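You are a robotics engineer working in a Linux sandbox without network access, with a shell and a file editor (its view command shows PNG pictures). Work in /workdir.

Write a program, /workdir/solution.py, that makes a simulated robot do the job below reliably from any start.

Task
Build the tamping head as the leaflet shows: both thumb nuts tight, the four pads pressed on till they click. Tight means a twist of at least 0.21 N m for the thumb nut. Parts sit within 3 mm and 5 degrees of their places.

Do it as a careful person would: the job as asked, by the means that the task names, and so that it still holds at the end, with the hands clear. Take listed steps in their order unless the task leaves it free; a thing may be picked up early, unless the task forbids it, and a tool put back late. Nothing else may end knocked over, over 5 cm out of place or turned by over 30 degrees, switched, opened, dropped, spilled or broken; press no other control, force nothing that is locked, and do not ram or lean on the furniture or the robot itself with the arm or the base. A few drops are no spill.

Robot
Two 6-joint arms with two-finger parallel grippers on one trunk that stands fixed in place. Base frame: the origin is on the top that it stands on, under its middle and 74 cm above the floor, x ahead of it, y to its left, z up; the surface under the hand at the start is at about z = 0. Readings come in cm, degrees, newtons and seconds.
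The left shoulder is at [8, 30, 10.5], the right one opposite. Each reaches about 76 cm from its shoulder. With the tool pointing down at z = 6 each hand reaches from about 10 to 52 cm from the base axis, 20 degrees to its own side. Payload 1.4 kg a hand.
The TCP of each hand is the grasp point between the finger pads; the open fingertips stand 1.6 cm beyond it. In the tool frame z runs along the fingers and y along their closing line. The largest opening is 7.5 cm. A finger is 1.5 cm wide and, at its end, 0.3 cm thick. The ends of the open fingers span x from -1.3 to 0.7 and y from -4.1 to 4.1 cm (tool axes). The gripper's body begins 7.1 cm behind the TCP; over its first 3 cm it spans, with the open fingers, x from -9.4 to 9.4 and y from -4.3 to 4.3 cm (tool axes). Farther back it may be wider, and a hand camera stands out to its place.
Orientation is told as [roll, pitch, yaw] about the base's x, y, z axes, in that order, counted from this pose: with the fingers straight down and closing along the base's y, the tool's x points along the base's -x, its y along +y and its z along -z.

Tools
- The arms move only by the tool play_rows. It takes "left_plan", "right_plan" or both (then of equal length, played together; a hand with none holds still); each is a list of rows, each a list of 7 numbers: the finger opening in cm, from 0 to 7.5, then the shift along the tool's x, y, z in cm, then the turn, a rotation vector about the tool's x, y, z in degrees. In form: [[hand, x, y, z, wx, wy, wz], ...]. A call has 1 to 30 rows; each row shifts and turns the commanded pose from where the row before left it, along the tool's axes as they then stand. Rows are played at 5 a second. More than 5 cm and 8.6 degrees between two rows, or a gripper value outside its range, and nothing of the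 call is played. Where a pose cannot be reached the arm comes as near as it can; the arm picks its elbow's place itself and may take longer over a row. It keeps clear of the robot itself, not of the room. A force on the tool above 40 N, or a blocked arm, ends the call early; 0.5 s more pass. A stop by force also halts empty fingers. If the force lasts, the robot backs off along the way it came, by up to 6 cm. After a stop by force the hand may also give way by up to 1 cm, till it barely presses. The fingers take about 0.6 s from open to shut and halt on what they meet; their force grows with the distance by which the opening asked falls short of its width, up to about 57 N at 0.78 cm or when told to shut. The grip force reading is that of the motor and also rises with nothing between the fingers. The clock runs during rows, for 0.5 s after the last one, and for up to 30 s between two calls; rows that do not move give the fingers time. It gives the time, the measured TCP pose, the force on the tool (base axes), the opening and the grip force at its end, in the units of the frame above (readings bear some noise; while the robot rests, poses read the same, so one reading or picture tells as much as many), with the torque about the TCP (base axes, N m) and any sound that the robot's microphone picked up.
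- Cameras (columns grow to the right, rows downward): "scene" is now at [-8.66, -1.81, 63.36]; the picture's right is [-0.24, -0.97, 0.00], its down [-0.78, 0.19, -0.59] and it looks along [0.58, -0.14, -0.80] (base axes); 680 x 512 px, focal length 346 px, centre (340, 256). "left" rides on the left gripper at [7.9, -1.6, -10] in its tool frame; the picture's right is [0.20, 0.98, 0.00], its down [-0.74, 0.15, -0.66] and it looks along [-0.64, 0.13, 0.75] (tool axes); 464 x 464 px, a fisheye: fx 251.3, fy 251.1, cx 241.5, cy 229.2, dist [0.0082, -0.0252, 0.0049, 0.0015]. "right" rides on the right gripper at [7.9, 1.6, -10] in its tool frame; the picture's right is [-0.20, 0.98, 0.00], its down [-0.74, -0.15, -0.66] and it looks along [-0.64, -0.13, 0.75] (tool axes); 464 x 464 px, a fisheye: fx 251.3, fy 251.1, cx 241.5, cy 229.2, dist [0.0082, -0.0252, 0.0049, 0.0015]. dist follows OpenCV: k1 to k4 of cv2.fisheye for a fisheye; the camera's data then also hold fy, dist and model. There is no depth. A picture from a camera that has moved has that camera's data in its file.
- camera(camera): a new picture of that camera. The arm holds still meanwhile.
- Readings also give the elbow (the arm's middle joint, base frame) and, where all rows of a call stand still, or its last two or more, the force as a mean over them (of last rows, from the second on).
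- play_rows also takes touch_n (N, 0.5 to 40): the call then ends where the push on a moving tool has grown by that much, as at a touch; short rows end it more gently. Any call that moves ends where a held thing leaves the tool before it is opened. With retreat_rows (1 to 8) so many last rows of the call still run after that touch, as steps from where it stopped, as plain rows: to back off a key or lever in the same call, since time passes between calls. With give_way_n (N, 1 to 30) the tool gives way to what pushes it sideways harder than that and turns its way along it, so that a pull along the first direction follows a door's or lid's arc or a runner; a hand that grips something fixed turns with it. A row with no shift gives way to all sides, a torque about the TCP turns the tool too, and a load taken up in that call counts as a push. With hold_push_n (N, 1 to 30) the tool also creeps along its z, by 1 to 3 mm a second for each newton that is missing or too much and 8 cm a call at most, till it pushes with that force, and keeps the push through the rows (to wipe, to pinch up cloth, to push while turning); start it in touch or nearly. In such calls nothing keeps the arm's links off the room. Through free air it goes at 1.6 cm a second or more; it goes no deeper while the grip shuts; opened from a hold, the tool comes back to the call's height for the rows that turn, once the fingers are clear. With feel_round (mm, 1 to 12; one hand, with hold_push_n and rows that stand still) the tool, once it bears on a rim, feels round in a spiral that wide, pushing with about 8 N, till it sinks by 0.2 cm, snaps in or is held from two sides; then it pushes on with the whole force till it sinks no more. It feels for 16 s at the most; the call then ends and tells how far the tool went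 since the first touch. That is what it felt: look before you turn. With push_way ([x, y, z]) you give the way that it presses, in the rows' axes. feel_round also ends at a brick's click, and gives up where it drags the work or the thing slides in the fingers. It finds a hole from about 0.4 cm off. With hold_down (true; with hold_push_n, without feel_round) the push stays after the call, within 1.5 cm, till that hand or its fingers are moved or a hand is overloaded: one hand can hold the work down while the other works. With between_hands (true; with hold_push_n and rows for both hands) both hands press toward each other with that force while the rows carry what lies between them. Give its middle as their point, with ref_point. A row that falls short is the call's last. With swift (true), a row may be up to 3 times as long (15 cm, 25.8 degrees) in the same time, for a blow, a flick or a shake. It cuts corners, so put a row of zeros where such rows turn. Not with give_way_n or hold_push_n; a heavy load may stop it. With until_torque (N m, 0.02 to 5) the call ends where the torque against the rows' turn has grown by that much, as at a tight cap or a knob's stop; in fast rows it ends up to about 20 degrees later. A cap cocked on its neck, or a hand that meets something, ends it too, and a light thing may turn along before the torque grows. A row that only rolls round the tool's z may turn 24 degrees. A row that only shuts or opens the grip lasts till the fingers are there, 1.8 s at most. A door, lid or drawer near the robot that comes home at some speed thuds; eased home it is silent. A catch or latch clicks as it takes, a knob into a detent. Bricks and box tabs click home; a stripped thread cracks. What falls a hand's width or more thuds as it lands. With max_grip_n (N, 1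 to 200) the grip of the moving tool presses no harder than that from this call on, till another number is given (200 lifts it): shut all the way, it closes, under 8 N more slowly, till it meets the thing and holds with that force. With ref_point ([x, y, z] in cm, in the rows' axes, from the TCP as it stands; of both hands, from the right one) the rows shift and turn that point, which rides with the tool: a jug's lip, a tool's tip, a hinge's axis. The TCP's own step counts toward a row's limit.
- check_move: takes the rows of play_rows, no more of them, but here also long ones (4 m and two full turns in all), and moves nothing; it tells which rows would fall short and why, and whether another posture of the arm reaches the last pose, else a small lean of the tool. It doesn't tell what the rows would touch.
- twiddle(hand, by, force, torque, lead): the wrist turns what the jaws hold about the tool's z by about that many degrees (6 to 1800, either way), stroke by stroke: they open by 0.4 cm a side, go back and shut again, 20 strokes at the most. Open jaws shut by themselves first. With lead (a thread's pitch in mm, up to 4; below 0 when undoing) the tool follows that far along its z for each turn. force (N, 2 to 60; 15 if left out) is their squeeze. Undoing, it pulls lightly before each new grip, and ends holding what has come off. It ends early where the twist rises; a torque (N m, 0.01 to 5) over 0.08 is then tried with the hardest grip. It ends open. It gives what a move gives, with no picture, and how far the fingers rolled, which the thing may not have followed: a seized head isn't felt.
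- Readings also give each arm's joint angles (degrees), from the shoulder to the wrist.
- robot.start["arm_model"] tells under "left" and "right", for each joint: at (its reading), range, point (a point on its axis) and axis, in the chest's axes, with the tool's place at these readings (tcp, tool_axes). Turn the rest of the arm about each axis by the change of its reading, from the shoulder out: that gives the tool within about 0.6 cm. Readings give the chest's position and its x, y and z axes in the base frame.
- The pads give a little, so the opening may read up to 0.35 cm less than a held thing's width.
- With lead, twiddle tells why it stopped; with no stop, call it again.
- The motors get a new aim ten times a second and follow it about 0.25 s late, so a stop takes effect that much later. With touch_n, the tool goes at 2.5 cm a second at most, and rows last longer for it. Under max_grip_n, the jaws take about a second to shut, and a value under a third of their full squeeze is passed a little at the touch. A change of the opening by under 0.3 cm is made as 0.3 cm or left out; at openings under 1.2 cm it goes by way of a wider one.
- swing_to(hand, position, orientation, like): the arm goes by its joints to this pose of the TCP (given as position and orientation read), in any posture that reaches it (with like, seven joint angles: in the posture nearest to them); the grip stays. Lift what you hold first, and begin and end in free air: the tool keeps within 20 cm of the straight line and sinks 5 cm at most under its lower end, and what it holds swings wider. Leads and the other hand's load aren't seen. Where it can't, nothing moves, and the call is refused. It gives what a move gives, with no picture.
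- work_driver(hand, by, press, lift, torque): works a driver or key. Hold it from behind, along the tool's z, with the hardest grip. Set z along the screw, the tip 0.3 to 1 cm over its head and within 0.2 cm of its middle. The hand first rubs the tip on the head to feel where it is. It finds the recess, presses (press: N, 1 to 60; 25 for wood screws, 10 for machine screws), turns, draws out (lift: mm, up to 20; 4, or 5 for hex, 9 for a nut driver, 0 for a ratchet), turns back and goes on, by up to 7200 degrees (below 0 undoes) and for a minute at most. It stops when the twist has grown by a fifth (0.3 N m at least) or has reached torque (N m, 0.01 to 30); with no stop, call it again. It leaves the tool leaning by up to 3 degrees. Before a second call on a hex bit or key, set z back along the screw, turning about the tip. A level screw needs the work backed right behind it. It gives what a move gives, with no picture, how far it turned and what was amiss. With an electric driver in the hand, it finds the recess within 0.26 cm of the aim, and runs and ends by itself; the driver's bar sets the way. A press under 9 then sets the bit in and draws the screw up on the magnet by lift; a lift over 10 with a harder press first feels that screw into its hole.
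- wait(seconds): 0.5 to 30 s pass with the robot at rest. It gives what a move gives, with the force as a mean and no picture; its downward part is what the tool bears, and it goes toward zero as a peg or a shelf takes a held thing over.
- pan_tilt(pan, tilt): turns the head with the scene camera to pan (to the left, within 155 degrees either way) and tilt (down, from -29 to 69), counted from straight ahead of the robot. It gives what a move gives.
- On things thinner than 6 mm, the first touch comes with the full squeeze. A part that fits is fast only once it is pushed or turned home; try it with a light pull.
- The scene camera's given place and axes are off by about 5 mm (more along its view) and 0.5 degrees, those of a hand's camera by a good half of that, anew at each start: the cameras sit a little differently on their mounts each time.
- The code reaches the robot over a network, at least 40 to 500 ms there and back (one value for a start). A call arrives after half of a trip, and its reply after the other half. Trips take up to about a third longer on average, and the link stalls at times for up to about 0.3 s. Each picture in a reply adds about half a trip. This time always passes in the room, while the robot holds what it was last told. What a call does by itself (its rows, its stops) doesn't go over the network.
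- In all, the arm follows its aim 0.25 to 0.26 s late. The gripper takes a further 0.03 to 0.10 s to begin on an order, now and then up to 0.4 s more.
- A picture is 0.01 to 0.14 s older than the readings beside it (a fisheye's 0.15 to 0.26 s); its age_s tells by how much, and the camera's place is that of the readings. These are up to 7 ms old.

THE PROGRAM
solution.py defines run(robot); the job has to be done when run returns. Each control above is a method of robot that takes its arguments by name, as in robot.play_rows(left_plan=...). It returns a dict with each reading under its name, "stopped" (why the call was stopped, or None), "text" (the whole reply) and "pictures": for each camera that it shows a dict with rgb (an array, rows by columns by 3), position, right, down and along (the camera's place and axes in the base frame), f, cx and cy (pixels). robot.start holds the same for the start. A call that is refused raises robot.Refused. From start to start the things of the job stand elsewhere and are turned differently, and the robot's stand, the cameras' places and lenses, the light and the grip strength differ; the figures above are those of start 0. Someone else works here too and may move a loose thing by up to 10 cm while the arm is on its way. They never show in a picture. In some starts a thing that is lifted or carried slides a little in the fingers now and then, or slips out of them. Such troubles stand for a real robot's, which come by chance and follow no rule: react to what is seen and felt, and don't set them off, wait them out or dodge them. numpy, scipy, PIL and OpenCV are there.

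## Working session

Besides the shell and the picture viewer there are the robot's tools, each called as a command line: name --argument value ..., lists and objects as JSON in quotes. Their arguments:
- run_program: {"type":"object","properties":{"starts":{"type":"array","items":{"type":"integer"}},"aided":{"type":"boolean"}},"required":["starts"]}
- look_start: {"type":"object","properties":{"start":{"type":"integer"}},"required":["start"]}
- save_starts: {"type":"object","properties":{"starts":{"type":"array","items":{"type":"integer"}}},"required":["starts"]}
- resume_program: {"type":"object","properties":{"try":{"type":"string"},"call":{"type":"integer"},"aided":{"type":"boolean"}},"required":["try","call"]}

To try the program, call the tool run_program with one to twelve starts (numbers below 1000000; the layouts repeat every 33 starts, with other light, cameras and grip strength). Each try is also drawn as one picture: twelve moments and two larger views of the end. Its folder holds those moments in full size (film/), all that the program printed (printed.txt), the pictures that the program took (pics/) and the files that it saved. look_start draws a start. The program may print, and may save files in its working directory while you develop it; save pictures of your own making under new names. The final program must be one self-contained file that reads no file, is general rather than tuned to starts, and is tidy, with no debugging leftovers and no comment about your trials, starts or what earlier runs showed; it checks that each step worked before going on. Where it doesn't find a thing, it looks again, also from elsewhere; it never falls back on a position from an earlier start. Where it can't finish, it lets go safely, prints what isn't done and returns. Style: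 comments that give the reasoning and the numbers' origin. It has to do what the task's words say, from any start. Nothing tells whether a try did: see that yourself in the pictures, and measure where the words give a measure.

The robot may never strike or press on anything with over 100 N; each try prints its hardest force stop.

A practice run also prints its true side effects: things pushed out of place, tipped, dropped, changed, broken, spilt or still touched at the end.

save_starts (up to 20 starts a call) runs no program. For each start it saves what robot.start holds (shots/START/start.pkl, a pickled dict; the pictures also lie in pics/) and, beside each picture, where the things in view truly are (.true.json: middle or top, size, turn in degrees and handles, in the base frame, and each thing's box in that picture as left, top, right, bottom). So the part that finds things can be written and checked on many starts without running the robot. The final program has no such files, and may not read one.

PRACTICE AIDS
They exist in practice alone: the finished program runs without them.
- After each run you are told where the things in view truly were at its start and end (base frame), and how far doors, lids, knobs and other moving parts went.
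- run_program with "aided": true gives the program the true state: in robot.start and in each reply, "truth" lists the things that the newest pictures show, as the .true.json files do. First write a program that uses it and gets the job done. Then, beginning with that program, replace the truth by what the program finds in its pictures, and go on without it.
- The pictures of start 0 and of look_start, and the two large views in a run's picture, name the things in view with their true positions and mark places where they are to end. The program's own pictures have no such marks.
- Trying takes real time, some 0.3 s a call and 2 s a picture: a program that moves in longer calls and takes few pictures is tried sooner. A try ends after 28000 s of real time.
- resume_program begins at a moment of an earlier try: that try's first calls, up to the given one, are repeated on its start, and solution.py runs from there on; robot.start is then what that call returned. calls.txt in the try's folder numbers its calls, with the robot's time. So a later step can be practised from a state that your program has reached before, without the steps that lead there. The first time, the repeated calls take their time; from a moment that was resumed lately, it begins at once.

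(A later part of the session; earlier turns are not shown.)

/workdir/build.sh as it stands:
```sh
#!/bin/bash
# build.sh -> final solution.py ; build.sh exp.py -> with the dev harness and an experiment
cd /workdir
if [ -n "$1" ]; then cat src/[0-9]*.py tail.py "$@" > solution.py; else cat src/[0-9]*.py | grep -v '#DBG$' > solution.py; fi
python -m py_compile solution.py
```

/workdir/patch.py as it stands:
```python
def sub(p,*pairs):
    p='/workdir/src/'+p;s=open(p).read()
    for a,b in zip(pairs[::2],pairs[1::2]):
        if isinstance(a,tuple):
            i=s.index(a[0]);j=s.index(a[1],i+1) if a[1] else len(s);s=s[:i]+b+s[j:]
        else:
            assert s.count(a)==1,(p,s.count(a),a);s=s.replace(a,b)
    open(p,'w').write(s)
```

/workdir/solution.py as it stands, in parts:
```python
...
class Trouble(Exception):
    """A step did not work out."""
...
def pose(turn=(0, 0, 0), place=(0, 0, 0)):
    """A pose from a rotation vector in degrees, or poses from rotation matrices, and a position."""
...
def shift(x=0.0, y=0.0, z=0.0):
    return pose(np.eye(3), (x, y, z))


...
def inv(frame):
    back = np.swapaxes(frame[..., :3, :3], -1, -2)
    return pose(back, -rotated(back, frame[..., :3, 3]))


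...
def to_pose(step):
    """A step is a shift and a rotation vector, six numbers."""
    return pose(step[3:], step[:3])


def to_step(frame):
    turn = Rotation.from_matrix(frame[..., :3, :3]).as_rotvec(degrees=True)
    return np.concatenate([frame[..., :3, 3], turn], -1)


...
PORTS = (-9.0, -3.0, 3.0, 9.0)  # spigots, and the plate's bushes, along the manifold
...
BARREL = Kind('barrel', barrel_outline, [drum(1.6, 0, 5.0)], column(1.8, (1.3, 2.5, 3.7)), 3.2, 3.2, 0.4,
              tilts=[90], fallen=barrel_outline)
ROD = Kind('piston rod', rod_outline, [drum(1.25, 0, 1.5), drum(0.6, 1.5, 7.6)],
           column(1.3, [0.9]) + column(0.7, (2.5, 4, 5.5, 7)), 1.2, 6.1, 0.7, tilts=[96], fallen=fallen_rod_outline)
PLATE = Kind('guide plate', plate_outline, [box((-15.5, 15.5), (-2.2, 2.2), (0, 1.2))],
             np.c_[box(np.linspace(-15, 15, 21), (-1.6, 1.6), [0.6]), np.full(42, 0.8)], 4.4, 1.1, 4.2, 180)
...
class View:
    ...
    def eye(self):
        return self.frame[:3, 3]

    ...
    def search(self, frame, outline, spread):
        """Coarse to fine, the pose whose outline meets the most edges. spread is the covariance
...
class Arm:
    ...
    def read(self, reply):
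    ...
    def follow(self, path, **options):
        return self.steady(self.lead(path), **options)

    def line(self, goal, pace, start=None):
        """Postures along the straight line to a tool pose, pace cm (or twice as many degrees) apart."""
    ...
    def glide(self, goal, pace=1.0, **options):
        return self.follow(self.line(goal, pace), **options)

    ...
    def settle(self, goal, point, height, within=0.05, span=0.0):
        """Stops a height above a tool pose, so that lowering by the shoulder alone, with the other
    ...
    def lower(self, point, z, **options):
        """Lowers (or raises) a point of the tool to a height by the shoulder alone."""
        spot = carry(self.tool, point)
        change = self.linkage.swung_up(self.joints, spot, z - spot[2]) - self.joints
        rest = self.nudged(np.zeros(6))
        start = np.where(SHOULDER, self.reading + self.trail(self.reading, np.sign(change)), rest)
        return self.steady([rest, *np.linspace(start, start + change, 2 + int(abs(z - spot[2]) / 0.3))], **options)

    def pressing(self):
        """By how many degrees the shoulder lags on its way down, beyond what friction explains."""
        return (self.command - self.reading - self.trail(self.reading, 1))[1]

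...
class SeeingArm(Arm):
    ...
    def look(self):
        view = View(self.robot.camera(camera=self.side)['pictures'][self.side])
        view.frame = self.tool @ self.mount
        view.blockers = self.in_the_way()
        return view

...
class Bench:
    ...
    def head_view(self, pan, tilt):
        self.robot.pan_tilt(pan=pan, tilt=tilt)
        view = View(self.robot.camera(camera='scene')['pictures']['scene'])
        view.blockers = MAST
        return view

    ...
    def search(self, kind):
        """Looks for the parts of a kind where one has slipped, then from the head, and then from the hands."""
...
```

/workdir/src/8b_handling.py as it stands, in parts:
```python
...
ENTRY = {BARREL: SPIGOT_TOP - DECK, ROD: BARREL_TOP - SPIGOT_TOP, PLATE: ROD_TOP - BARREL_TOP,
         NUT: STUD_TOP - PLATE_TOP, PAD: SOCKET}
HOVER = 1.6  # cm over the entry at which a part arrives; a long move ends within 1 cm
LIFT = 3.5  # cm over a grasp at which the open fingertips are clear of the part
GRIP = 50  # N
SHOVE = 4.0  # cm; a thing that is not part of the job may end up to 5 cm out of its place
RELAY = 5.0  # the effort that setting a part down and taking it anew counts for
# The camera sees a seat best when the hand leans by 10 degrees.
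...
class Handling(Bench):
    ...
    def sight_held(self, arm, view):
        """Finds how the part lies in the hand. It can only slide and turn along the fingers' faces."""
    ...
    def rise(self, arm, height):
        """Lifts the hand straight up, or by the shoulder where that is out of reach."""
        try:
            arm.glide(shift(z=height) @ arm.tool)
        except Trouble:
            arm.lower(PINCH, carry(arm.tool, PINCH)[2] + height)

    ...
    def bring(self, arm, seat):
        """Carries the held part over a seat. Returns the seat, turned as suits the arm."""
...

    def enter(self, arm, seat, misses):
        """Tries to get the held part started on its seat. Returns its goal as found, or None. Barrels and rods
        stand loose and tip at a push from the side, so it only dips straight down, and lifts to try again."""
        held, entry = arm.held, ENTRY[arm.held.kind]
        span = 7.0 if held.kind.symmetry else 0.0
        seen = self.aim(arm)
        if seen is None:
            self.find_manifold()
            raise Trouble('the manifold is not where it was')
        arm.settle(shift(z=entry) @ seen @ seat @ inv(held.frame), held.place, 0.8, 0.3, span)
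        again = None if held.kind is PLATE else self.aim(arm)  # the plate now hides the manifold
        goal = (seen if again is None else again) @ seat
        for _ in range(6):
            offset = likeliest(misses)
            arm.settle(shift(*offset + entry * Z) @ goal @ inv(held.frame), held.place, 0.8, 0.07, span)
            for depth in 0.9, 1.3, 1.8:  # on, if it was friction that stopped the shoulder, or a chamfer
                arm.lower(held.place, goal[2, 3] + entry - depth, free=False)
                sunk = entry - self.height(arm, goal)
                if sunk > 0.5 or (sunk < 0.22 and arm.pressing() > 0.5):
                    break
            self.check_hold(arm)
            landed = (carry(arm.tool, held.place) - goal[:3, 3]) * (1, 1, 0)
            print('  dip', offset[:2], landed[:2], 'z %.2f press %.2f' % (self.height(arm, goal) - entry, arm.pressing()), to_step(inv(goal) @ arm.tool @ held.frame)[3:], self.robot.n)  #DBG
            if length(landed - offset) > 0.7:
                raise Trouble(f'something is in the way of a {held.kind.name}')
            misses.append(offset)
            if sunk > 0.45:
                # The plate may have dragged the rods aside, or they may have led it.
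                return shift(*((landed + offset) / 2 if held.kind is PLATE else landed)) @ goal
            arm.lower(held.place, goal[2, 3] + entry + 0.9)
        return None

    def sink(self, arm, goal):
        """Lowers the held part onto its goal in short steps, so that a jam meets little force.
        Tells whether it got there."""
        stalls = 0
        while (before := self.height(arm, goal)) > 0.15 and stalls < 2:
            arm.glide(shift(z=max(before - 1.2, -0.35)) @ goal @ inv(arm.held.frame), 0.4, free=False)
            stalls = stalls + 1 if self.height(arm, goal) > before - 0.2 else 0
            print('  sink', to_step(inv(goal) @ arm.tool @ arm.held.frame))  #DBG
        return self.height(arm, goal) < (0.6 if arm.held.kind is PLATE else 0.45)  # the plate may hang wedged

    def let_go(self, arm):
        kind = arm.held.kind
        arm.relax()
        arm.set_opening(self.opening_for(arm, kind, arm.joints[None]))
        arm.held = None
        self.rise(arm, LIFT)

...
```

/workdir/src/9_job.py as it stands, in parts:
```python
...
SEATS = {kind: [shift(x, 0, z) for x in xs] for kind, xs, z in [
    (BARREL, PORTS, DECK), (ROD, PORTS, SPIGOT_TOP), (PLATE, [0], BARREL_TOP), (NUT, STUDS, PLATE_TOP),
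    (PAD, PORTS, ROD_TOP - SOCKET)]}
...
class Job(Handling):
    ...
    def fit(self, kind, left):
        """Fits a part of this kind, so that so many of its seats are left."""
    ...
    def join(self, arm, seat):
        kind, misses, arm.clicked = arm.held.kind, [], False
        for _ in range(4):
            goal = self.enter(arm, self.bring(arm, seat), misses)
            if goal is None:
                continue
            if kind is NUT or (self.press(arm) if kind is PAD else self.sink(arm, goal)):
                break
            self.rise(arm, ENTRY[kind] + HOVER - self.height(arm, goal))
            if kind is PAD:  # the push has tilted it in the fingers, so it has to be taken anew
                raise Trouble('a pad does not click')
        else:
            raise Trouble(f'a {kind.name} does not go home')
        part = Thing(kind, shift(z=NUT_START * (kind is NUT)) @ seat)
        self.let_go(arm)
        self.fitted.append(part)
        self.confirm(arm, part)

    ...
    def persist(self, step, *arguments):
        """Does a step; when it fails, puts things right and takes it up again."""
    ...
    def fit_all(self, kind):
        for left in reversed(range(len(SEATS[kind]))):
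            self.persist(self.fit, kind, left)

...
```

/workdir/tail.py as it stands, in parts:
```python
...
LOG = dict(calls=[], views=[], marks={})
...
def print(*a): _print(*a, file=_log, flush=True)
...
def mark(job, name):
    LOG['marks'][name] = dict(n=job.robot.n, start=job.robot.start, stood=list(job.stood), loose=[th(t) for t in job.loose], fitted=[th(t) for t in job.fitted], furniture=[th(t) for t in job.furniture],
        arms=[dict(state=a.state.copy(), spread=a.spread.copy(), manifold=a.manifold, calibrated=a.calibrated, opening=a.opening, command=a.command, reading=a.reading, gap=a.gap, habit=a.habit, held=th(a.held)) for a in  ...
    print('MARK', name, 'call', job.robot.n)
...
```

```bash
cd /workdir && python - <<'EOF'
from patch import sub
sub('8b_handling.py',
"GRIP = 50  # N\n",
"GRIP = 50  # N\nASKEW = 0.3  # cm of slant, or 2 degrees, from which the plate binds on the rods; at 6 degrees it wedges on a stud\n",
'''    def enter(self, arm, seat, misses):''',
'''    def slant(self, arm, goal):
        """A push on one end turns the plate in the fingers. Looks how far an outer bush stands over its middle."""
        if arm.held.kind is not PLATE:
            return 0.0
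        self.sight_held(arm, arm.look())
        return PORTS[-1] * abs((inv(goal) @ arm.tool @ arm.held.frame)[2, 0])

    def enter(self, arm, seat, misses):''',
'''                sunk = entry - self.height(arm, goal)
                if sunk > 0.5 or (sunk < 0.22 and arm.pressing() > 0.5):
''',
'''                slant = self.slant(arm, goal)
                sunk = entry - self.height(arm, goal) - slant
                if sunk > 0.5 or (sunk < 0.22 and (arm.pressing() > 0.5 or slant > ASKEW)):
''',
'''            arm.lower(held.place, goal[2, 3] + entry + 0.9)
        return None
''',
'''            if slant > ASKEW:
                self.draw_off(arm, shift(*landed) @ goal)
            else:
                arm.lower(held.place, goal[2, 3] + entry + 0.9)
        return None

    def wiggle(self, arm, frame, size):
        """Works the plate to and fro about a pose, so that its holes pass over the studs' tips or shoulders.
        The wrist is soft: a cm of this makes some 3 N."""
        steps = [way * size * step for step in np.diag([1, 1, 0, 0, 0, 3])[[1, 0, 5]] for way in (1, -1, 0)]
        tools = [arm.tool] + [frame @ to_pose(step) @ inv(arm.held.frame) for step in steps]
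        arm.follow(np.vstack([arm.line(end, 0.4, start) for start, end in zip(tools, tools[1:])]), free=False)
''',
('''        stalls = 0
        while (before''','''    def let_go'''),
'''        stalls, plate = 0, arm.held.kind is PLATE
        while (before := self.height(arm, goal)) > 0.15 and stalls < (4 if plate else 2):
            deeper = shift(z=max(before - 1.2, -0.35)) @ goal
            if plate and stalls:
                self.wiggle(arm, deeper, 0.35 * stalls)
            else:
                arm.glide(deeper @ inv(arm.held.frame), 0.4, free=False)
            print('  sink', stalls, to_step(inv(goal) @ arm.tool @ arm.held.frame), arm.reply[arm.side + '_contact_force'], self.robot.n)  #DBG
            stalls = stalls + 1 if self.height(arm, goal) > before - 0.2 else 0
        return self.height(arm, goal) < (0.6 if plate else 0.45)  # a nut pushes a hanging end of the plate home

    def draw_off(self, arm, goal):
        """Lifts the plate off the rods again. Pulled askew, it would wedge and take the manifold along."""
        for _ in range(10):
            askew, height = self.slant(arm, goal) > ASKEW, self.height(arm, goal)
            print('  draw', to_step(inv(goal) @ arm.tool @ arm.held.frame), arm.reply[arm.side + '_contact_force'], self.robot.n)  #DBG
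            if height > ENTRY[PLATE] + (HOVER if askew else 0.7):
                return
            arm.glide(shift(z=height + (0.3 if askew else 1.2)) @ goal @ inv(arm.held.frame), 0.4, free=False)
        self.let_go(arm)
        raise Trouble('the guide plate is stuck on the studs')

''')
sub('9_job.py',
'''            self.rise(arm, ENTRY[kind] + HOVER - self.height(arm, goal))
''',
'''            if kind is PLATE:
                self.draw_off(arm, goal)
            self.rise(arm, ENTRY[kind] + HOVER - self.height(arm, goal))
''')
EOF
cat > e11.py <<'EOF'
def true_of(robot, names):
    t = LOG['truth'][max(LOG['truth'])]; t = t if isinstance(t, list) else t['things']
    return [(x['name'][:5], x['centre'], x.get('yaw'), x.get('tilt')) for x in t if x['name'] in names]
def main(robot):
    job = Job(robot); job.persist(job.get_ready); job.fit_all(BARREL); job.fit_all(ROD)
    rng = np.random.default_rng(robot.n); seat = SEATS[PLATE][0]; real_join = job.join; todo = list('NSBWSBNS')
    def join(arm, target):
        while todo:
            mode = todo.pop(0); print('TEST', mode, robot.n)
            s = job.bring(arm, seat); end = rng.choice([-9, 9]); wrong = np.eye(4)
            if mode in 'BW': wrong = shift(end) @ pose((0, 0, rng.choice([-1, 1]) * 0.75)) @ shift(-end)
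            if mode == 'W': job.slant = lambda *a: 0.0
            goal = job.enter(arm, s @ wrong, [])
            if mode == 'W':
                del job.slant
                if goal is None:
                    goal = arm.manifold @ s @ wrong
                    arm.settle(shift(z=3.25) @ goal @ inv(arm.held.frame), arm.held.place, 0.8, 0.07, 7.0)
                    arm.lower(arm.held.place, goal[2, 3] + 2.3, free=False)
            if goal is None: print('RESULT', mode, 'no entry'); continue
            true_goal = goal @ inv(wrong)
            if mode == 'S': goal = goal @ to_pose(rng.normal(0, 1, 6) * (0.2, 0.2, 0, 0, 0, 0.5))
            else: goal = true_goal
            ok = job.sink(arm, goal); sl = job.slant(arm, goal)
            print('RESULT', mode, ok, 'h %.2f slant %.2f' % (job.height(arm, goal), sl), true_of(robot, ['guide plate', 'air manifold']))
            job.draw_off(arm, true_goal)
            print('OFF', true_of(robot, ['guide plate', 'air manifold', 'piston rod']))
            job.rise(arm, ENTRY[PLATE] + HOVER - job.height(arm, goal))
        real_join(arm, target)
    job.join = join
    tries = [0]
    def step():
        tries[0] += 1
        if tries[0] > 3: raise RuntimeError('enough')
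        job.fit(PLATE, 0)
    job.persist(step); job.persist(job.withdraw); job.head_view(0, 50); mark(job, 'end')
EOF
./build.sh && python lint.py && ./build.sh e11.py
```

```text
once: []
unused in manifold_outline {'eye'}
unused in leaflet_outline {'eye'}
undefined: set()
2392 lines
```

run_program --starts '[200,163,154,37,179,206,113,59]' --aided true

```text
start 200: the program ran to its end; ended at 1031 s after 482 calls; force stops 0; side effects: none; picture: runs/048_start200/film.png
truly, at the start (base frame, cm): air manifold middle [33.4, -12.6, 5.0], turned -129.0 degrees; cylinder barrel middle [56.3, 19.4, 2.5], turned 37.0 degrees; piston rod middle [26.1, 18.8, 3.8], turned -126.0 degrees; cylinder barrel middle [22.5, 10.4, 2.5], turned 4.0 degrees; piston rod middle [33.2, 13.6, 3.8], turned 34.0 degrees; cylinder barrel middle [15.7, 13.3, 2.5], turned -171.0 degrees; piston rod middle [57.7, 3.1, 3.8], turned 26.0 degrees; cylinder barrel middle [48.0, 7.6, 2.5], turned -49.0 degrees; piston rod middle [34.5, 31.3, 3.8], turned -8.0 degrees; guide plate middle [12.8, -7.2, 0.6], turned 95.0 degrees; tamping pad middle [30.6, -35.7, 1.3], turned -81.0 degrees; tamping pad middle [41.6, -54.1, 1.3], turned 54.0 degrees; tamping pad middle [20.8, -38.8, 1.3], turned 0.0 degrees; tamping pad middle [23.7, -53.3, 1.3], turned 45.0 degrees; thumb nut middle [37.0, -35.0, 0.9], turned -9.0 degrees; thumb nut middle [35.0, -44.1, 0.9], turned 142.0 degrees
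truly, at the end (base frame, cm): air manifold middle [33.4, -12.6, 5.0], turned -129.0 degrees; cylinder barrel middle [35.3, -10.3, 4.9], turned -33.0 degrees; piston rod middle [35.3, -10.3, 6.8], turned -156.0 degrees; cylinder barrel middle [31.5, -14.9, 4.9], turned -28.0 degrees; piston rod middle [31.5, -14.9, 6.8], turned 5.0 degrees; cylinder barrel middle [27.7, -19.6, 4.9], turned 150.0 degrees; piston rod middle [27.7, -19.6, 6.8], turned 7.0 degrees; cylinder barrel middle [39.2, -5.6, 4.9], turned -52.0 degrees; piston rod middle [39.1, -5.6, 6.8], turned -57.0 degrees; guide plate middle [33.4, -12.6, 8.0], turned 51.0 degrees; tamping pad middle [30.6, -35.7, 1.3], turned -81.0 degrees; tamping pad middle [41.6, -54.1, 1.3], turned 54.0 degrees; tamping pad middle [20.8, -38.8, 1.3], turned 0.0 degrees; tamping pad middle [23.7, -53.3, 1.3], turned 45.0 degrees; thumb nut middle [37.0, -35.0, 0.9], turned -9.0 degrees; thumb nut middle [35.0, -44.1, 0.9], turned 142.0 degrees
ok last ['ate0', 'end'] troubles 0 real 1150

start 163: the program ran to its end; ended at 961 s after 458 calls; force stops 0; side effects: none; picture: runs/048_start163/film.png
truly, at the start (base frame, cm): air manifold middle [34.1, 5.6, 5.0], turned -90.0 degrees; cylinder barrel middle [21.3, 50.1, 2.5], turned 78.0 degrees; piston rod middle [51.9, 46.6, 3.8], turned -130.0 degrees; cylinder barrel middle [25.7, 35.8, 2.5], turned -14.0 degrees; piston rod middle [41.4, 52.9, 3.8], turned 167.0 degrees; cylinder barrel middle [30.3, 41.8, 2.5], turned 121.0 degrees; piston rod middle [18.5, 4.5, 3.8], turned -132.0 degrees; cylinder barrel middle [50.5, 22.3, 2.5], turned 170.0 degrees; piston rod middle [19.7, 15.5, 3.8], turned 166.0 degrees; guide plate middle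 [26.4, 14.3, 0.6], turned 89.0 degrees; tamping pad middle [47.0, 12.7, 1.3], turned -134.0 degrees; tamping pad middle [30.1, -17.2, 1.3], turned -4.0 degrees; tamping pad middle [45.5, -5.6, 1.3], turned -44.0 degrees; tamping pad middle [36.3, -23.6, 1.3], turned 174.0 degrees; thumb nut middle [11.3, -1.9, 0.9], turned -89.0 degrees; thumb nut middle [44.8, -32.6, 0.9], turned 29.0 degrees
truly, at the end (base frame, cm): air manifold middle [34.1, 5.6, 5.0], turned -90.0 degrees; cylinder barrel middle [34.2, 14.6, 4.9], turned -23.0 degrees; piston rod middle [34.1, -3.4, 6.8], turned 160.0 degrees; cylinder barrel middle [34.1, -3.4, 4.9], turned -105.0 degrees; piston rod middle [34.1, 8.6, 6.8], turned 106.0 degrees; cylinder barrel middle [34.1, 2.6, 4.9], turned 42.0 degrees; piston rod middle [34.1, 2.6, 6.8], turned -112.0 degrees; cylinder barrel middle [34.1, 8.6, 4.9], turned 140.0 degrees; piston rod middle [34.2, 14.6, 6.8], turned -164.0 degrees; guide plate middle [34.1, 5.7, 8.0], turned 90.0 degrees; tamping pad middle [47.0, 12.7, 1.3], turned -134.0 degrees; tamping pad middle [30.1, -17.2, 1.3], turned -4.0 degrees; tamping pad middle [45.5, -5.6, 1.3], turned -44.0 degrees; tamping pad middle [36.3, -23.6, 1.3], turned 174.0 degrees; thumb nut middle [11.3, -1.9, 0.9], turned -89.0 degrees; thumb nut middle [44.8, -32.6, 0.9], turned 29.0 degrees
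ok last ['ate0', 'end'] troubles 0 real 1086

start 154: the program ran to its end; ended at 1139 s after 519 calls; force stops 0; side effects: none; picture: runs/048_start154/film.png
truly, at the start (base frame, cm): air manifold middle [35.0, -12.9, 5.0], turned 139.0 degrees; cylinder barrel middle [39.4, -4.3, 2.5], turned -129.0 degrees; piston rod middle [10.8, 16.0, 3.8], turned -73.0 degrees; cylinder barrel middle [9.5, -9.0, 2.5], turned -5.0 degrees; piston rod middle [5.5, -14.7, 3.8], turned -42.0 degrees; cylinder barrel middle [15.9, 25.9, 2.5], turned -178.0 degrees; piston rod middle [18.8, 3.8, 3.8], turned 46.0 degrees; cylinder barrel middle [42.3, 1.6, 2.5], turned -147.0 degrees; piston rod middle [46.0, -13.0, 3.8], turned 176.0 degrees; guide plate middle [25.5, -24.1, 0.6], turned -42.0 degrees; tamping pad middle [75.3, -38.1, 1.3], turned 176.0 degrees; tamping pad middle [53.3, -24.7, 1.3], turned 146.0 degrees; tamping pad middle [61.5, -28.8, 1.3], turned -15.0 degrees; tamping pad middle [67.3, -34.4, 1.3], turned 7.0 degrees; thumb nut middle [61.3, -51.8, 0.9], turned -136.0 degrees; piston holder middle [24.0, 12.7, 0.8], turned -45.0 degrees
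truly, at the end (base frame, cm): air manifold middle [35.0, -12.9, 5.0], turned 139.0 degrees; cylinder barrel middle [37.2, -14.8, 4.9], turned -139.0 degrees; piston rod middle [41.7, -18.8, 6.8], turned -174.0 degrees; cylinder barrel middle [41.7, -18.8, 4.9], turned -55.0 degrees; piston rod middle [37.2, -14.8, 6.8], turned -134.0 degrees; cylinder barrel middle [32.7, -10.9, 4.9], turned 60.0 degrees; piston rod middle [32.7, -10.9, 6.8], turned 15.0 degrees; cylinder barrel middle [28.2, -7.0, 4.9], turned -168.0 degrees; piston rod middle [28.2, -7.0, 6.8], turned -154.0 degrees; guide plate middle [34.9, -12.9, 8.0], turned -41.0 degrees; tamping pad middle [75.3, -38.1, 1.3], turned 176.0 degrees; tamping pad middle [53.3, -24.7, 1.3], turned 146.0 degrees; tamping pad middle [61.5, -28.8, 1.3], turned -15.0 degrees; tamping pad middle [67.3, -34.4, 1.3], turned 7.0 degrees; thumb nut middle [52.4, -41.4, 0.9], turned -139.0 degrees; thumb nut middle [61.3, -51.8, 0.9], turned -136.0 degrees
ok last ['ate0', 'end'] troubles 0 real 1323

start 37: the program ran to its end; ended at 1141 s after 545 calls; force stops 0; side effects: none; picture: runs/048_start37/film.png
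truly, at the start (base frame, cm): air manifold middle [37.6, 15.2, 5.0], turned -138.0 degrees; cylinder barrel middle [41.1, 55.3, 2.5], turned -10.0 degrees; piston rod middle [48.3, 7.4, 3.8], turned 149.0 degrees; cylinder barrel middle [38.3, 48.5, 2.5], turned 60.0 degrees; piston rod middle [49.8, 39.1, 3.8], turned 121.0 degrees; cylinder barrel middle [49.1, 32.3, 2.5], turned -31.0 degrees; piston rod middle [64.3, 25.9, 3.8], turned 41.0 degrees; cylinder barrel middle [23.0, 27.2, 2.5], turned -149.0 degrees; piston rod middle [19.4, 34.8, 3.8], turned -163.0 degrees; guide plate middle [30.9, 22.6, 0.6], turned -133.0 degrees; tamping pad middle [15.3, -16.4, 1.3], turned -75.0 degrees; tamping pad middle [14.5, 18.6, 1.3], turned -82.0 degrees; tamping pad middle [25.8, -13.2, 1.3], turned 47.0 degrees; tamping pad middle [21.7, -1.5, 1.3], turned 59.0 degrees; thumb nut middle [38.5, 2.8, 0.9], turned 107.0 degrees; thumb nut middle [30.6, -5.0, 0.9], turned 134.0 degrees
truly, at the end (base frame, cm): air manifold middle [37.6, 15.2, 5.0], turned -138.0 degrees; cylinder barrel middle [30.9, 9.2, 4.9], turned -54.0 degrees; piston rod middle [39.8, 17.2, 6.8], turned 161.0 degrees; piston rod middle [35.4, 13.2, 6.8], turned 73.0 degrees; piston rod middle [30.9, 9.2, 6.8], turned 13.0 degrees; cylinder barrel middle [39.8, 17.2, 4.9], turned -149.0 degrees; piston rod middle [44.3, 21.2, 6.8], turned 149.0 degrees; guide plate middle [37.6, 15.2, 8.0], turned -138.0 degrees; tamping pad middle [15.3, -16.4, 1.3], turned -75.0 degrees; tamping pad middle [14.5, 18.6, 1.3], turned -82.0 degrees; tamping pad middle [25.8, -13.2, 1.3], turned 47.0 degrees; tamping pad middle [21.7, -1.5, 1.3], turned 59.0 degrees; thumb nut middle [38.5, 2.8, 0.9],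 turned 107.0 degrees; thumb nut middle [30.6, -5.0, 0.9], turned 134.0 degrees
ok last ['ate0', 'end'] troubles 2 real 1334

start 179: the program ran to its end; ended at 1191 s after 595 calls; force stops 0; side effects: none; picture: runs/048_start179/film.png
truly, at the start (base frame, cm): air manifold middle [34.7, 7.2, 5.0], turned -134.0 degrees; cylinder barrel middle [43.4, 47.2, 2.5], turned -161.0 degrees; piston rod middle [68.1, 24.4, 3.8], turned 21.0 degrees; cylinder barrel middle [51.4, 34.4, 2.5], turned 59.0 degrees; piston rod middle [55.0, 10.2, 3.8], turned 88.0 degrees; piston rod middle [76.6, 28.3, 3.8], turned -142.0 degrees; cylinder barrel middle [44.4, -1.0, 2.5], turned 66.0 degrees; piston rod middle [53.4, 48.3, 3.8], turned -134.0 degrees; guide plate middle [27.7, 30.3, 0.6], turned 64.0 degrees; tamping pad middle [36.2, -9.6, 1.3], turned -18.0 degrees; tamping pad middle [17.1, -10.4, 1.3], turned -75.0 degrees; tamping pad middle [6.1, -13.9, 1.3], turned -166.0 degrees; tamping pad middle [28.2, -12.3, 1.3], turned -172.0 degrees; thumb nut middle [14.7, 15.8, 0.9], turned -10.0 degrees; thumb nut middle [34.0, -3.5, 0.9], turned 133.0 degrees; piston seals carton middle [26.9, -46.7, 4.0], turned -139.0 degrees
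truly, at the end (base frame, cm): air manifold middle [34.7, 7.2, 5.0], turned -134.0 degrees; cylinder barrel middle [36.8, 9.3, 4.9], turned 154.0 degrees; piston rod middle [40.9, 13.7, 6.8], turned 8.0 degrees; cylinder barrel middle [32.6, 5.0, 4.9], turned 73.0 degrees; piston rod middle [32.6, 5.0, 6.8], turned 62.0 degrees; cylinder barrel middle [40.9, 13.7, 4.9], turned 150.0 degrees; piston rod middle [28.4, 0.7, 6.8], turned 143.0 degrees; cylinder barrel middle [28.4, 0.7, 4.9], turned 81.0 degrees; piston rod middle [36.7, 9.3, 6.8], turned 162.0 degrees; guide plate middle [34.6, 7.2, 8.0], turned 46.0 degrees; tamping pad middle [36.2, -9.6, 1.3], turned -18.0 degrees; tamping pad middle [17.1, -10.4, 1.3], turned -75.0 degrees; tamping pad middle [6.1, -13.9, 1.3], turned -166.0 degrees; tamping pad middle [28.2, -12.3, 1.3], turned -172.0 degrees; thumb nut middle [14.7, 15.8, 0.9], turned -10.0 degrees; thumb nut middle [34.0, -3.5, 0.9], turned 133.0 degrees
ok last ['ate0', 'end'] troubles 3 real 1336

start 206: the program ran to its end; ended at 1133 s after 496 calls; force stops 0; side effects: none; picture: runs/048_start206/film.png
truly, at the start (base frame, cm): air manifold middle [38.2, 14.6, 5.0], turned -134.0 degrees; cylinder barrel middle [37.0, -2.0, 2.5], turned -105.0 degrees; piston rod middle [52.2, 35.5, 3.8], turned -55.0 degrees; piston rod middle [47.1, 11.6, 3.8], turned 86.0 degrees; cylinder barrel middle [43.5, 31.8, 2.5], turned 165.0 degrees; piston rod middle [56.8, 39.2, 3.8], turned 167.0 degrees; cylinder barrel middle [36.1, 43.2, 2.5], turned 65.0 degrees; piston rod middle [53.1, 12.7, 3.8], turned 137.0 degrees; guide plate middle [26.7, 19.5, 0.6], turned -148.0 degrees; tamping pad middle [19.7, -14.4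, 1.3], turned 58.0 degrees; tamping pad middle [21.3, 0.0, 1.3], turned 37.0 degrees; tamping pad middle [7.0, -15.3, 1.3], turned -41.0 degrees; tamping pad middle [26.1, -21.0, 1.3], turned 178.0 degrees; thumb nut middle [25.4, -9.3, 0.9], turned 102.0 degrees; thumb nut middle [16.0, -7.7, 0.9], turned -137.0 degrees; piston seals carton middle [26.9, -46.7, 4.0], turned -139.0 degrees
truly, at the end (base frame, cm): air manifold middle [38.2, 14.6, 5.0], turned -134.0 degrees; cylinder barrel middle [32.0, 8.1, 4.9], turned -98.0 degrees; piston rod middle [40.3, 16.8, 6.8], turned -78.0 degrees; cylinder barrel middle [44.4, 21.2, 4.9], turned -24.0 degrees; piston rod middle [32.0, 8.1, 6.8], turned 73.0 degrees; cylinder barrel middle [40.3, 16.8, 4.9], turned 141.0 degrees; piston rod middle [36.2, 12.4, 6.8], turned 124.0 degrees; cylinder barrel middle [36.2, 12.4, 4.9], turned 70.0 degrees; piston rod middle [44.4, 21.2, 6.8], turned 144.0 degrees; guide plate middle [38.3, 14.6, 8.0], turned -133.0 degrees; tamping pad middle [19.7, -14.4, 1.3], turned 58.0 degrees; tamping pad middle [21.3, 0.0, 1.3], turned 37.0 degrees; tamping pad middle [7.0, -15.3, 1.3], turned -41.0 degrees; tamping pad middle [26.1, -21.0, 1.3], turned 178.0 degrees; thumb nut middle [25.4, -9.3, 0.9], turned 102.0 degrees; thumb nut middle [16.0, -7.7, 0.9], turned -137.0 degrees
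ok last ['ate0', 'end'] troubles 0 real 1310

start 113: the program ran to its end; ended at 1457 s after 560 calls; force stops 0; side effects: none; picture: runs/048_start113/film.png
truly, at the start (base frame, cm): air manifold middle [34.7, 7.2, 5.0], turned -134.0 degrees; cylinder barrel middle [43.4, 47.2, 2.5], turned -161.0 degrees; piston rod middle [68.1, 24.4, 3.8], turned 21.0 degrees; cylinder barrel middle [51.4, 34.4, 2.5], turned 59.0 degrees; piston rod middle [55.0, 10.2, 3.8], turned 88.0 degrees; piston rod middle [76.6, 28.3, 3.8], turned -142.0 degrees; cylinder barrel middle [44.4, -1.0, 2.5], turned 66.0 degrees; piston rod middle [53.4, 48.3, 3.8], turned -134.0 degrees; guide plate middle [27.7, 30.3, 0.6], turned 64.0 degrees; tamping pad middle [36.2, -9.6, 1.3], turned -18.0 degrees; tamping pad middle [17.1, -10.4, 1.3], turned -75.0 degrees; tamping pad middle [6.1, -13.9, 1.3], turned -166.0 degrees; tamping pad middle [28.2, -12.3, 1.3], turned -172.0 degrees; thumb nut middle [14.7, 15.8, 0.9], turned -10.0 degrees; thumb nut middle [34.0, -3.5, 0.9], turned 133.0 degrees; piston seals carton middle [26.9, -46.7, 4.0], turned -139.0 degrees
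truly, at the end (base frame, cm): air manifold middle [34.7, 7.2, 5.0], turned -134.0 degrees; cylinder barrel middle [32.6, 5.1, 4.9], turned 63.0 degrees; piston rod middle [28.4, 0.8, 6.8], turned -27.0 degrees; cylinder barrel middle [36.8, 9.4, 4.9], turned 13.0 degrees; piston rod middle [32.5, 5.1, 6.8], turned 63.0 degrees; cylinder barrel middle [40.9, 13.7, 4.9], turned 169.0 degrees; piston rod middle [40.8, 13.7, 6.8], turned -167.0 degrees; cylinder barrel middle [28.4, 0.8, 4.9], turned 90.0 degrees; piston rod middle [36.7, 9.4, 6.8], turned 162.0 degrees; guide plate middle [34.5, 7.3, 9.1], turned 47.0 degrees; tamping pad middle [36.2, -9.6, 1.3], turned -18.0 degrees; tamping pad middle [17.1, -10.4, 1.3], turned -75.0 degrees; tamping pad middle [6.1, -13.9, 1.3], turned -166.0 degrees; tamping pad middle [28.2, -12.3, 1.3], turned -172.0 degrees; thumb nut middle [14.7, 15.8, 0.9], turned -10.0 degrees; thumb nut middle [34.0, -3.5, 0.9], turned 133.0 degrees
RuntimeError('enough') last ['trouble487', 'trouble560'] troubles 4 real 1304

start 59: the program ran to its end; ended at 1211 s after 554 calls; force stops 0; side effects: none; picture: runs/048_start59/film.png
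truly, at the start (base frame, cm): air manifold middle [39.6, -16.9, 5.0], turned -106.0 degrees; cylinder barrel middle [17.0, -8.2, 2.5], turned 94.0 degrees; piston rod middle [7.7, -5.3, 3.8], turned -142.0 degrees; cylinder barrel middle [6.6, 9.2, 2.5], turned -42.0 degrees; piston rod middle [27.4, 12.8, 3.8], turned -135.0 degrees; cylinder barrel middle [43.4, 3.3, 2.5], turned -30.0 degrees; piston rod middle [29.1, -8.0, 3.8], turned 175.0 degrees; cylinder barrel middle [33.5, 13.0, 2.5], turned 122.0 degrees; piston rod middle [46.9, 30.2, 3.8], turned -138.0 degrees; guide plate middle [23.4, -7.0, 0.6], turned -92.0 degrees; tamping pad middle [12.1, -15.3, 1.3], turned -56.0 degrees; tamping pad middle [44.1, -38.2, 1.3], turned -31.0 degrees; tamping pad middle [58.6, -38.3, 1.3], turned -39.0 degrees; tamping pad middle [36.0, -49.1, 1.3], turned -179.0 degrees; thumb nut middle [16.0, -25.7, 0.9], turned 3.0 degrees; thumb nut middle [25.0, -46.6, 0.9], turned -148.0 degrees
truly, at the end (base frame, cm): air manifold middle [39.6, -16.9, 5.0], turned -106.0 degrees; cylinder barrel middle [40.4, -14.0, 4.9], turned 59.0 degrees; piston rod middle [40.4, -14.0, 6.8], turned 121.0 degrees; cylinder barrel middle [37.1, -25.6, 4.9], turned 30.0 degrees; piston rod middle [38.7, -19.8, 6.8], turned 179.0 degrees; cylinder barrel middle [42.0, -8.2, 4.9], turned 15.0 degrees; piston rod middle [37.1, -25.6, 6.8], turned 130.0 degrees; cylinder barrel middle [38.7, -19.8, 4.9], turned 127.0 degrees; piston rod middle [42.0, -8.2, 6.8], turned 176.0 degrees; guide plate middle [39.5, -16.8, 8.0], turned -106.0 degrees; tamping pad middle [12.1, -15.3, 1.3], turned -56.0 degrees; tamping pad middle [44.1, -38.2, 1.3], turned -31.0 degrees; tamping pad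 middle [58.6, -38.3, 1.3], turned -39.0 degrees; tamping pad middle [36.0, -49.1, 1.3], turned -179.0 degrees; thumb nut middle [16.0, -25.7, 0.9], turned 3.0 degrees; thumb nut middle [25.0, -46.6, 0.9], turned -148.0 degrees
ok last ['ate0', 'end'] troubles 0 real 1384
```

```bash
cd /workdir && cp final_046.py solution.py && cat > pl.py <<'EOF'
import glob,re,sys
for f in sorted(glob.glob(f'runs/{sys.argv[1]}_start*/log.txt')):
    T=open(f).read();print('==',f[5:-8]);o=[]
    for l in T[T.index('plan guide plate'):].split('\n'):
        l=l.strip()
        if l.startswith('TEST'): print(' '.join(o));o=[l[5:]]
        if l.startswith('MARK ate0'): break
        if l.startswith('dip'): o.append('d%s'%re.search(r' z (\S+)',l).group(1).replace('-0',''))
        if l.startswith('sink'): v=re.search(r'\[(.*?)\]',l).group(1).split();o.append(('w' if l[5]!='0' else '')+'%.1f'%float(v[2]))
        if l.startswith('draw'):
            v,F=[x.split() for x in re.findall(r'\[(.*?)\]',l)];o.append('^%.1f'%float(v[2])+('/%.0f'%float(v[4]) if abs(float(v[4]))>1.5 else '')+('(%.0fN)'%-float(F[2]) if float(F[2])<-13 else ''))
        if l.startswith('RESULT'): o.append('['+' '.join(l.split()[2:7:4])+']')
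        if l.startswith('TROUBLE'): o.append(l[:60])
    print(' '.join(o))
EOF
python pl.py 048
```

```text
== 048_start113

N 328 d.81 1.3 0.8 0.8 w0.6 0.0 [True 0.02] ^-0.0 ^1.1 ^2.1 ^3.5 ^4.7
S 350 d.71 1.5 0.2 0.1 [True 0.01] ^0.0 ^1.5 ^2.8 ^4.0
B 368 d.51 ^2.7/-3 ^3.1 ^4.2 d.78 1.5 0.3 0.1 [True 0.02] ^0.0 ^1.2 ^2.5 ^3.6 ^4.7
W 398 TROUBLE a guide plate has slipped out of the hand 406 ~~~~~~ TROUBLE no guide plate is to be seen 487 ~~~~~~~~~~~^^^^^^ TROUBLE no guide plate is to be seen 560 ~~~~~~~~~~~^^^^^^
== 048_start154

N 317 d-1.05 1.1 0.4 0.4 w0.2 w0.0 [True 0.02] ^0.0 ^1.2 ^2.1 ^3.1 ^4.1
S 343 d.75 1.5 0.6 0.1 [True 0.03] ^0.1 ^0.8 ^2.0 ^3.4 ^4.5
B 364 d.65 1.4 0.8 0.8 w0.8 w0.1 [True 0.03] ^0.1 ^1.2 ^2.4 ^3.6 ^4.9
W 389 d.85 2.4 w1.3 0.4 0.1 [True 0.04] ^0.1 ^1.1 ^2.4 ^3.7 ^5.1
S 409 d.90 1.4 0.8 0.8 w0.1 [True 0.02] ^0.1 ^1.4 ^3.0 ^4.2
B 427 d.24 d.05 d.81 1.4 0.2 0.1 [True 0.02] ^0.0 ^1.4 ^2.7 ^4.0
N 462 d.99 1.1 0.0 [True 0.02] ^0.0 ^1.1 ^2.7 ^4.1
S 479 d.79 1.4 0.8 0.8 w0.8 w0.6 0.0 [True 0.01] ^-0.0 ^1.2 ^2.3 ^3.5 ^4.7 d-1.04 1.1 -0.0
== 048_start163

N 267 d.59 1.5 0.3 0.1 [True 0.00] ^0.0 ^0.9 ^2.1 ^3.3 ^4.4
S 287 d.64 1.4 0.5 0.1 [True 0.01] ^0.1 ^1.0 ^2.3 ^3.8 ^5.0
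B 307 d.40 ^2.9/3 ^3.2 ^4.6 d.03 d.05 d.31 d.07 d.04 [no]
W 342 d.62 1.6 0.7 0.2 0.1 [True 0.01] ^0.1 ^1.0 ^2.4 ^3.5 ^5.0
S 362 d.72 1.3 0.6 0.4 w0.4 w0.1 [True 0.03] ^0.1 ^1.6 ^3.0 ^4.1
B 385 d.59 1.8 0.5 0.1 [True 0.01] ^0.1 ^1.2 ^2.5 ^3.8 ^5.2
N 404 d.95 0.8 0.1 [True 0.01] ^0.1 ^1.1 ^2.1 ^3.3 ^4.3
S 423 d-1.02 0.9 0.1 [True 0.02] ^0.1 ^1.3 ^2.7 ^3.6 ^4.8 d.98 1.1 0.9 w0.3 0.1
== 048_start179

N 403 d-1.26 0.8 0.1 [True 0.00] ^0.1 ^1.3 ^2.6 ^3.8 ^5.0
S 425 d.77 1.3 0.4 0.4 w0.1 [True 0.03] ^0.1 ^1.2 ^2.2 ^3.3 ^4.6
B 448 d.74 1.9 0.8 0.1 [True 0.02] ^0.1 ^0.8 ^2.3 ^3.3 ^4.5
W 468 d.77 1.5 0.4 0.4 w0.3 w0.1 [True 0.01] ^0.1 ^1.2 ^2.7 ^3.9 ^5.2
S 494 d.83 1.3 0.5 0.4 w0.4 w0.4 w0.1 [True 0.04] ^0.1 ^1.1 ^2.6 ^3.8 ^5.4
B 521 d.75 1.9 0.8 0.1 [True 0.03] ^0.1 ^1.3 ^2.5 ^3.6 ^4.8
N 540 d-1.04 1.0 0.2 0.1 [True 0.00] ^0.1 ^1.1 ^2.4 ^3.7 ^5.0
S 560 d.76 1.4 0.5 0.4 w0.0 [True 0.04] ^0.0 ^1.2 ^2.4 ^3.4 ^4.4 d.83 1.1 0.1
== 048_start200

N 295 d.76 1.3 0.4 0.3 w0.3 w0.0 [True 0.05] ^0.0 ^1.2 ^2.5 ^3.7 ^4.9
S 320 d.80 1.3 0.8 0.8 w0.1 [True 0.02] ^0.1 ^1.4 ^2.6 ^3.7 ^4.9
B 343 d.60 1.6 0.3 0.1 [True 0.00] ^0.0 ^1.2 ^2.4 ^3.7 ^4.9
W 363 d.05 d.06 d.07 d-1.08 1.0 0.1 [True 0.00] ^0.1 ^0.8 ^2.1 ^3.1 ^4.4
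S 392 d-1.10 0.9 0.4 0.4 w0.1 [True 0.10] ^0.1 ^1.4 ^2.8 ^4.0
B 410 d.58 2.1 1.8 0.5 0.1 [True 0.00] ^0.1 ^1.1 ^2.3 ^3.7 ^4.9
N 431 d.76 1.3 0.2 0.1 [True 0.01] ^0.1 ^1.4 ^2.8 ^4.3
S 448 d.87 1.1 0.1 [True 0.01] ^0.1 ^1.5 ^2.8 ^4.2 d.81 1.1 0.1
== 048_start206

N 266 d.91 1.1 0.1 [True 0.04] ^0.1 ^1.0 ^2.4 ^3.6 ^4.8
S 286 d.65 1.6 0.5 0.1 [True 0.03] ^0.1 ^1.1 ^2.5 ^3.6 ^4.9
B 308 d.32 d.54 ^2.7/4 ^3.3 ^4.5 d.00 d.01 d.04 d.03 [no]
W 349 d.81 1.1 0.6 0.4 w0.1 [True 0.01] ^0.1 ^0.9 ^2.2 ^3.5 ^4.6
S 369 d.91 1.1 0.8 0.8 w0.8 w0.8 w0.0 [True 0.01] ^0.0 ^1.0 ^2.2 ^3.8 ^5.0
B 394 d.33 ^2.9/2 ^3.4 ^4.5 d.31 d.30 d.60 1.7 0.6 0.1 [True 0.00] ^0.1 ^1.1 ^2.2 ^3.5 ^4.6
N 434 d.74 1.5 0.4 0.4 w0.0 [True 0.01] ^0.0 ^0.9 ^2.0 ^3.0 ^4.5
S 454 d.79 1.3 0.8 0.8 w0.3 0.3 w0.3 w0.0 [True 0.06] ^0.0 ^1.2 ^2.5 ^3.7 ^4.8 d.72 1.3 0.0
== 048_start37

N 331 d.74 1.2 0.4 0.4 w0.0 [True 0.00] ^0.0 ^0.9 ^2.1 ^3.3 ^4.4
S 351 d.91 1.1 0.8 0.9 w0.1 [True 0.02] ^0.1 ^1.4 ^2.6 ^4.0
B 369 d0.01 d.70 1.6 0.6 0.5 w0.1 [True 0.00] ^0.1 ^1.6 ^2.8 ^4.1
W 397 d.87 1.4 0.6 0.1 [True 0.03] ^0.1 ^1.3 ^2.6 ^3.9 ^5.0
S 418 d.88 1.2 0.1 [True 0.04] ^0.1 ^1.4 ^2.5 ^3.8 ^4.8
B 439 d.28 ^3.0/2 ^3.4 ^4.5 d.26 ^3.0/2 ^3.3 ^4.3 d.63 2.5 w1.2 0.8 0.9 w0.8 w0.1 [True 0.00] ^0.1 ^0.7 ^2.0 ^3.2 ^4.4
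N 482 d.76 1.4 0.2 0.1 [True 0.02] ^0.0 ^1.4 ^2.5 ^4.0
S 501 d-1.15 0.8 0.4 0.4 w0.1 [True 0.01] ^0.1 ^0.7 ^1.9 ^3.1 ^4.3 d.57 1.6 0.9 0.9 w0.1
== 048_start59

N 315 d.77 1.2 0.1 [True 0.01] ^0.1 ^1.4 ^2.9 ^4.3
S 332 d.74 1.3 0.8 0.8 w0.3 0.3 w0.3 w0.0 [True 0.06] ^0.0 ^1.4 ^2.8 ^4.0
B 355 d.09 d.09 d.08 d.06 d.65 1.8 0.5 0.1 [True 0.04] ^0.1 ^1.0 ^2.2 ^3.6 ^4.8
W 400 d.65 1.5 0.5 0.1 [True 0.03] ^0.1 ^1.4 ^2.7 ^3.7 ^4.9
S 421 d.98 1.1 0.3 0.3 w0.3 w0.0 [True 0.04] ^-0.0 ^1.1 ^2.7 ^3.8 ^5.0
B 445 d.55 ^2.7/4 ^3.3 ^4.4 d.02 d0.02 d.07 d.70 2.5 w1.3 0.4 0.4 w0.4 w0.1 [True 0.04] ^0.1 ^1.4 ^2.5 ^3.7 ^4.9
N 497 d.89 1.2 0.1 [True 0.00] ^0.1 ^1.4 ^2.5 ^3.6 ^4.7
S 516 d.82 1.2 0.5 0.1 [True 0.02] ^0.1 ^1.2 ^2.5 ^3.6 ^4.9 d.95 1.1 0.3 0.0
```

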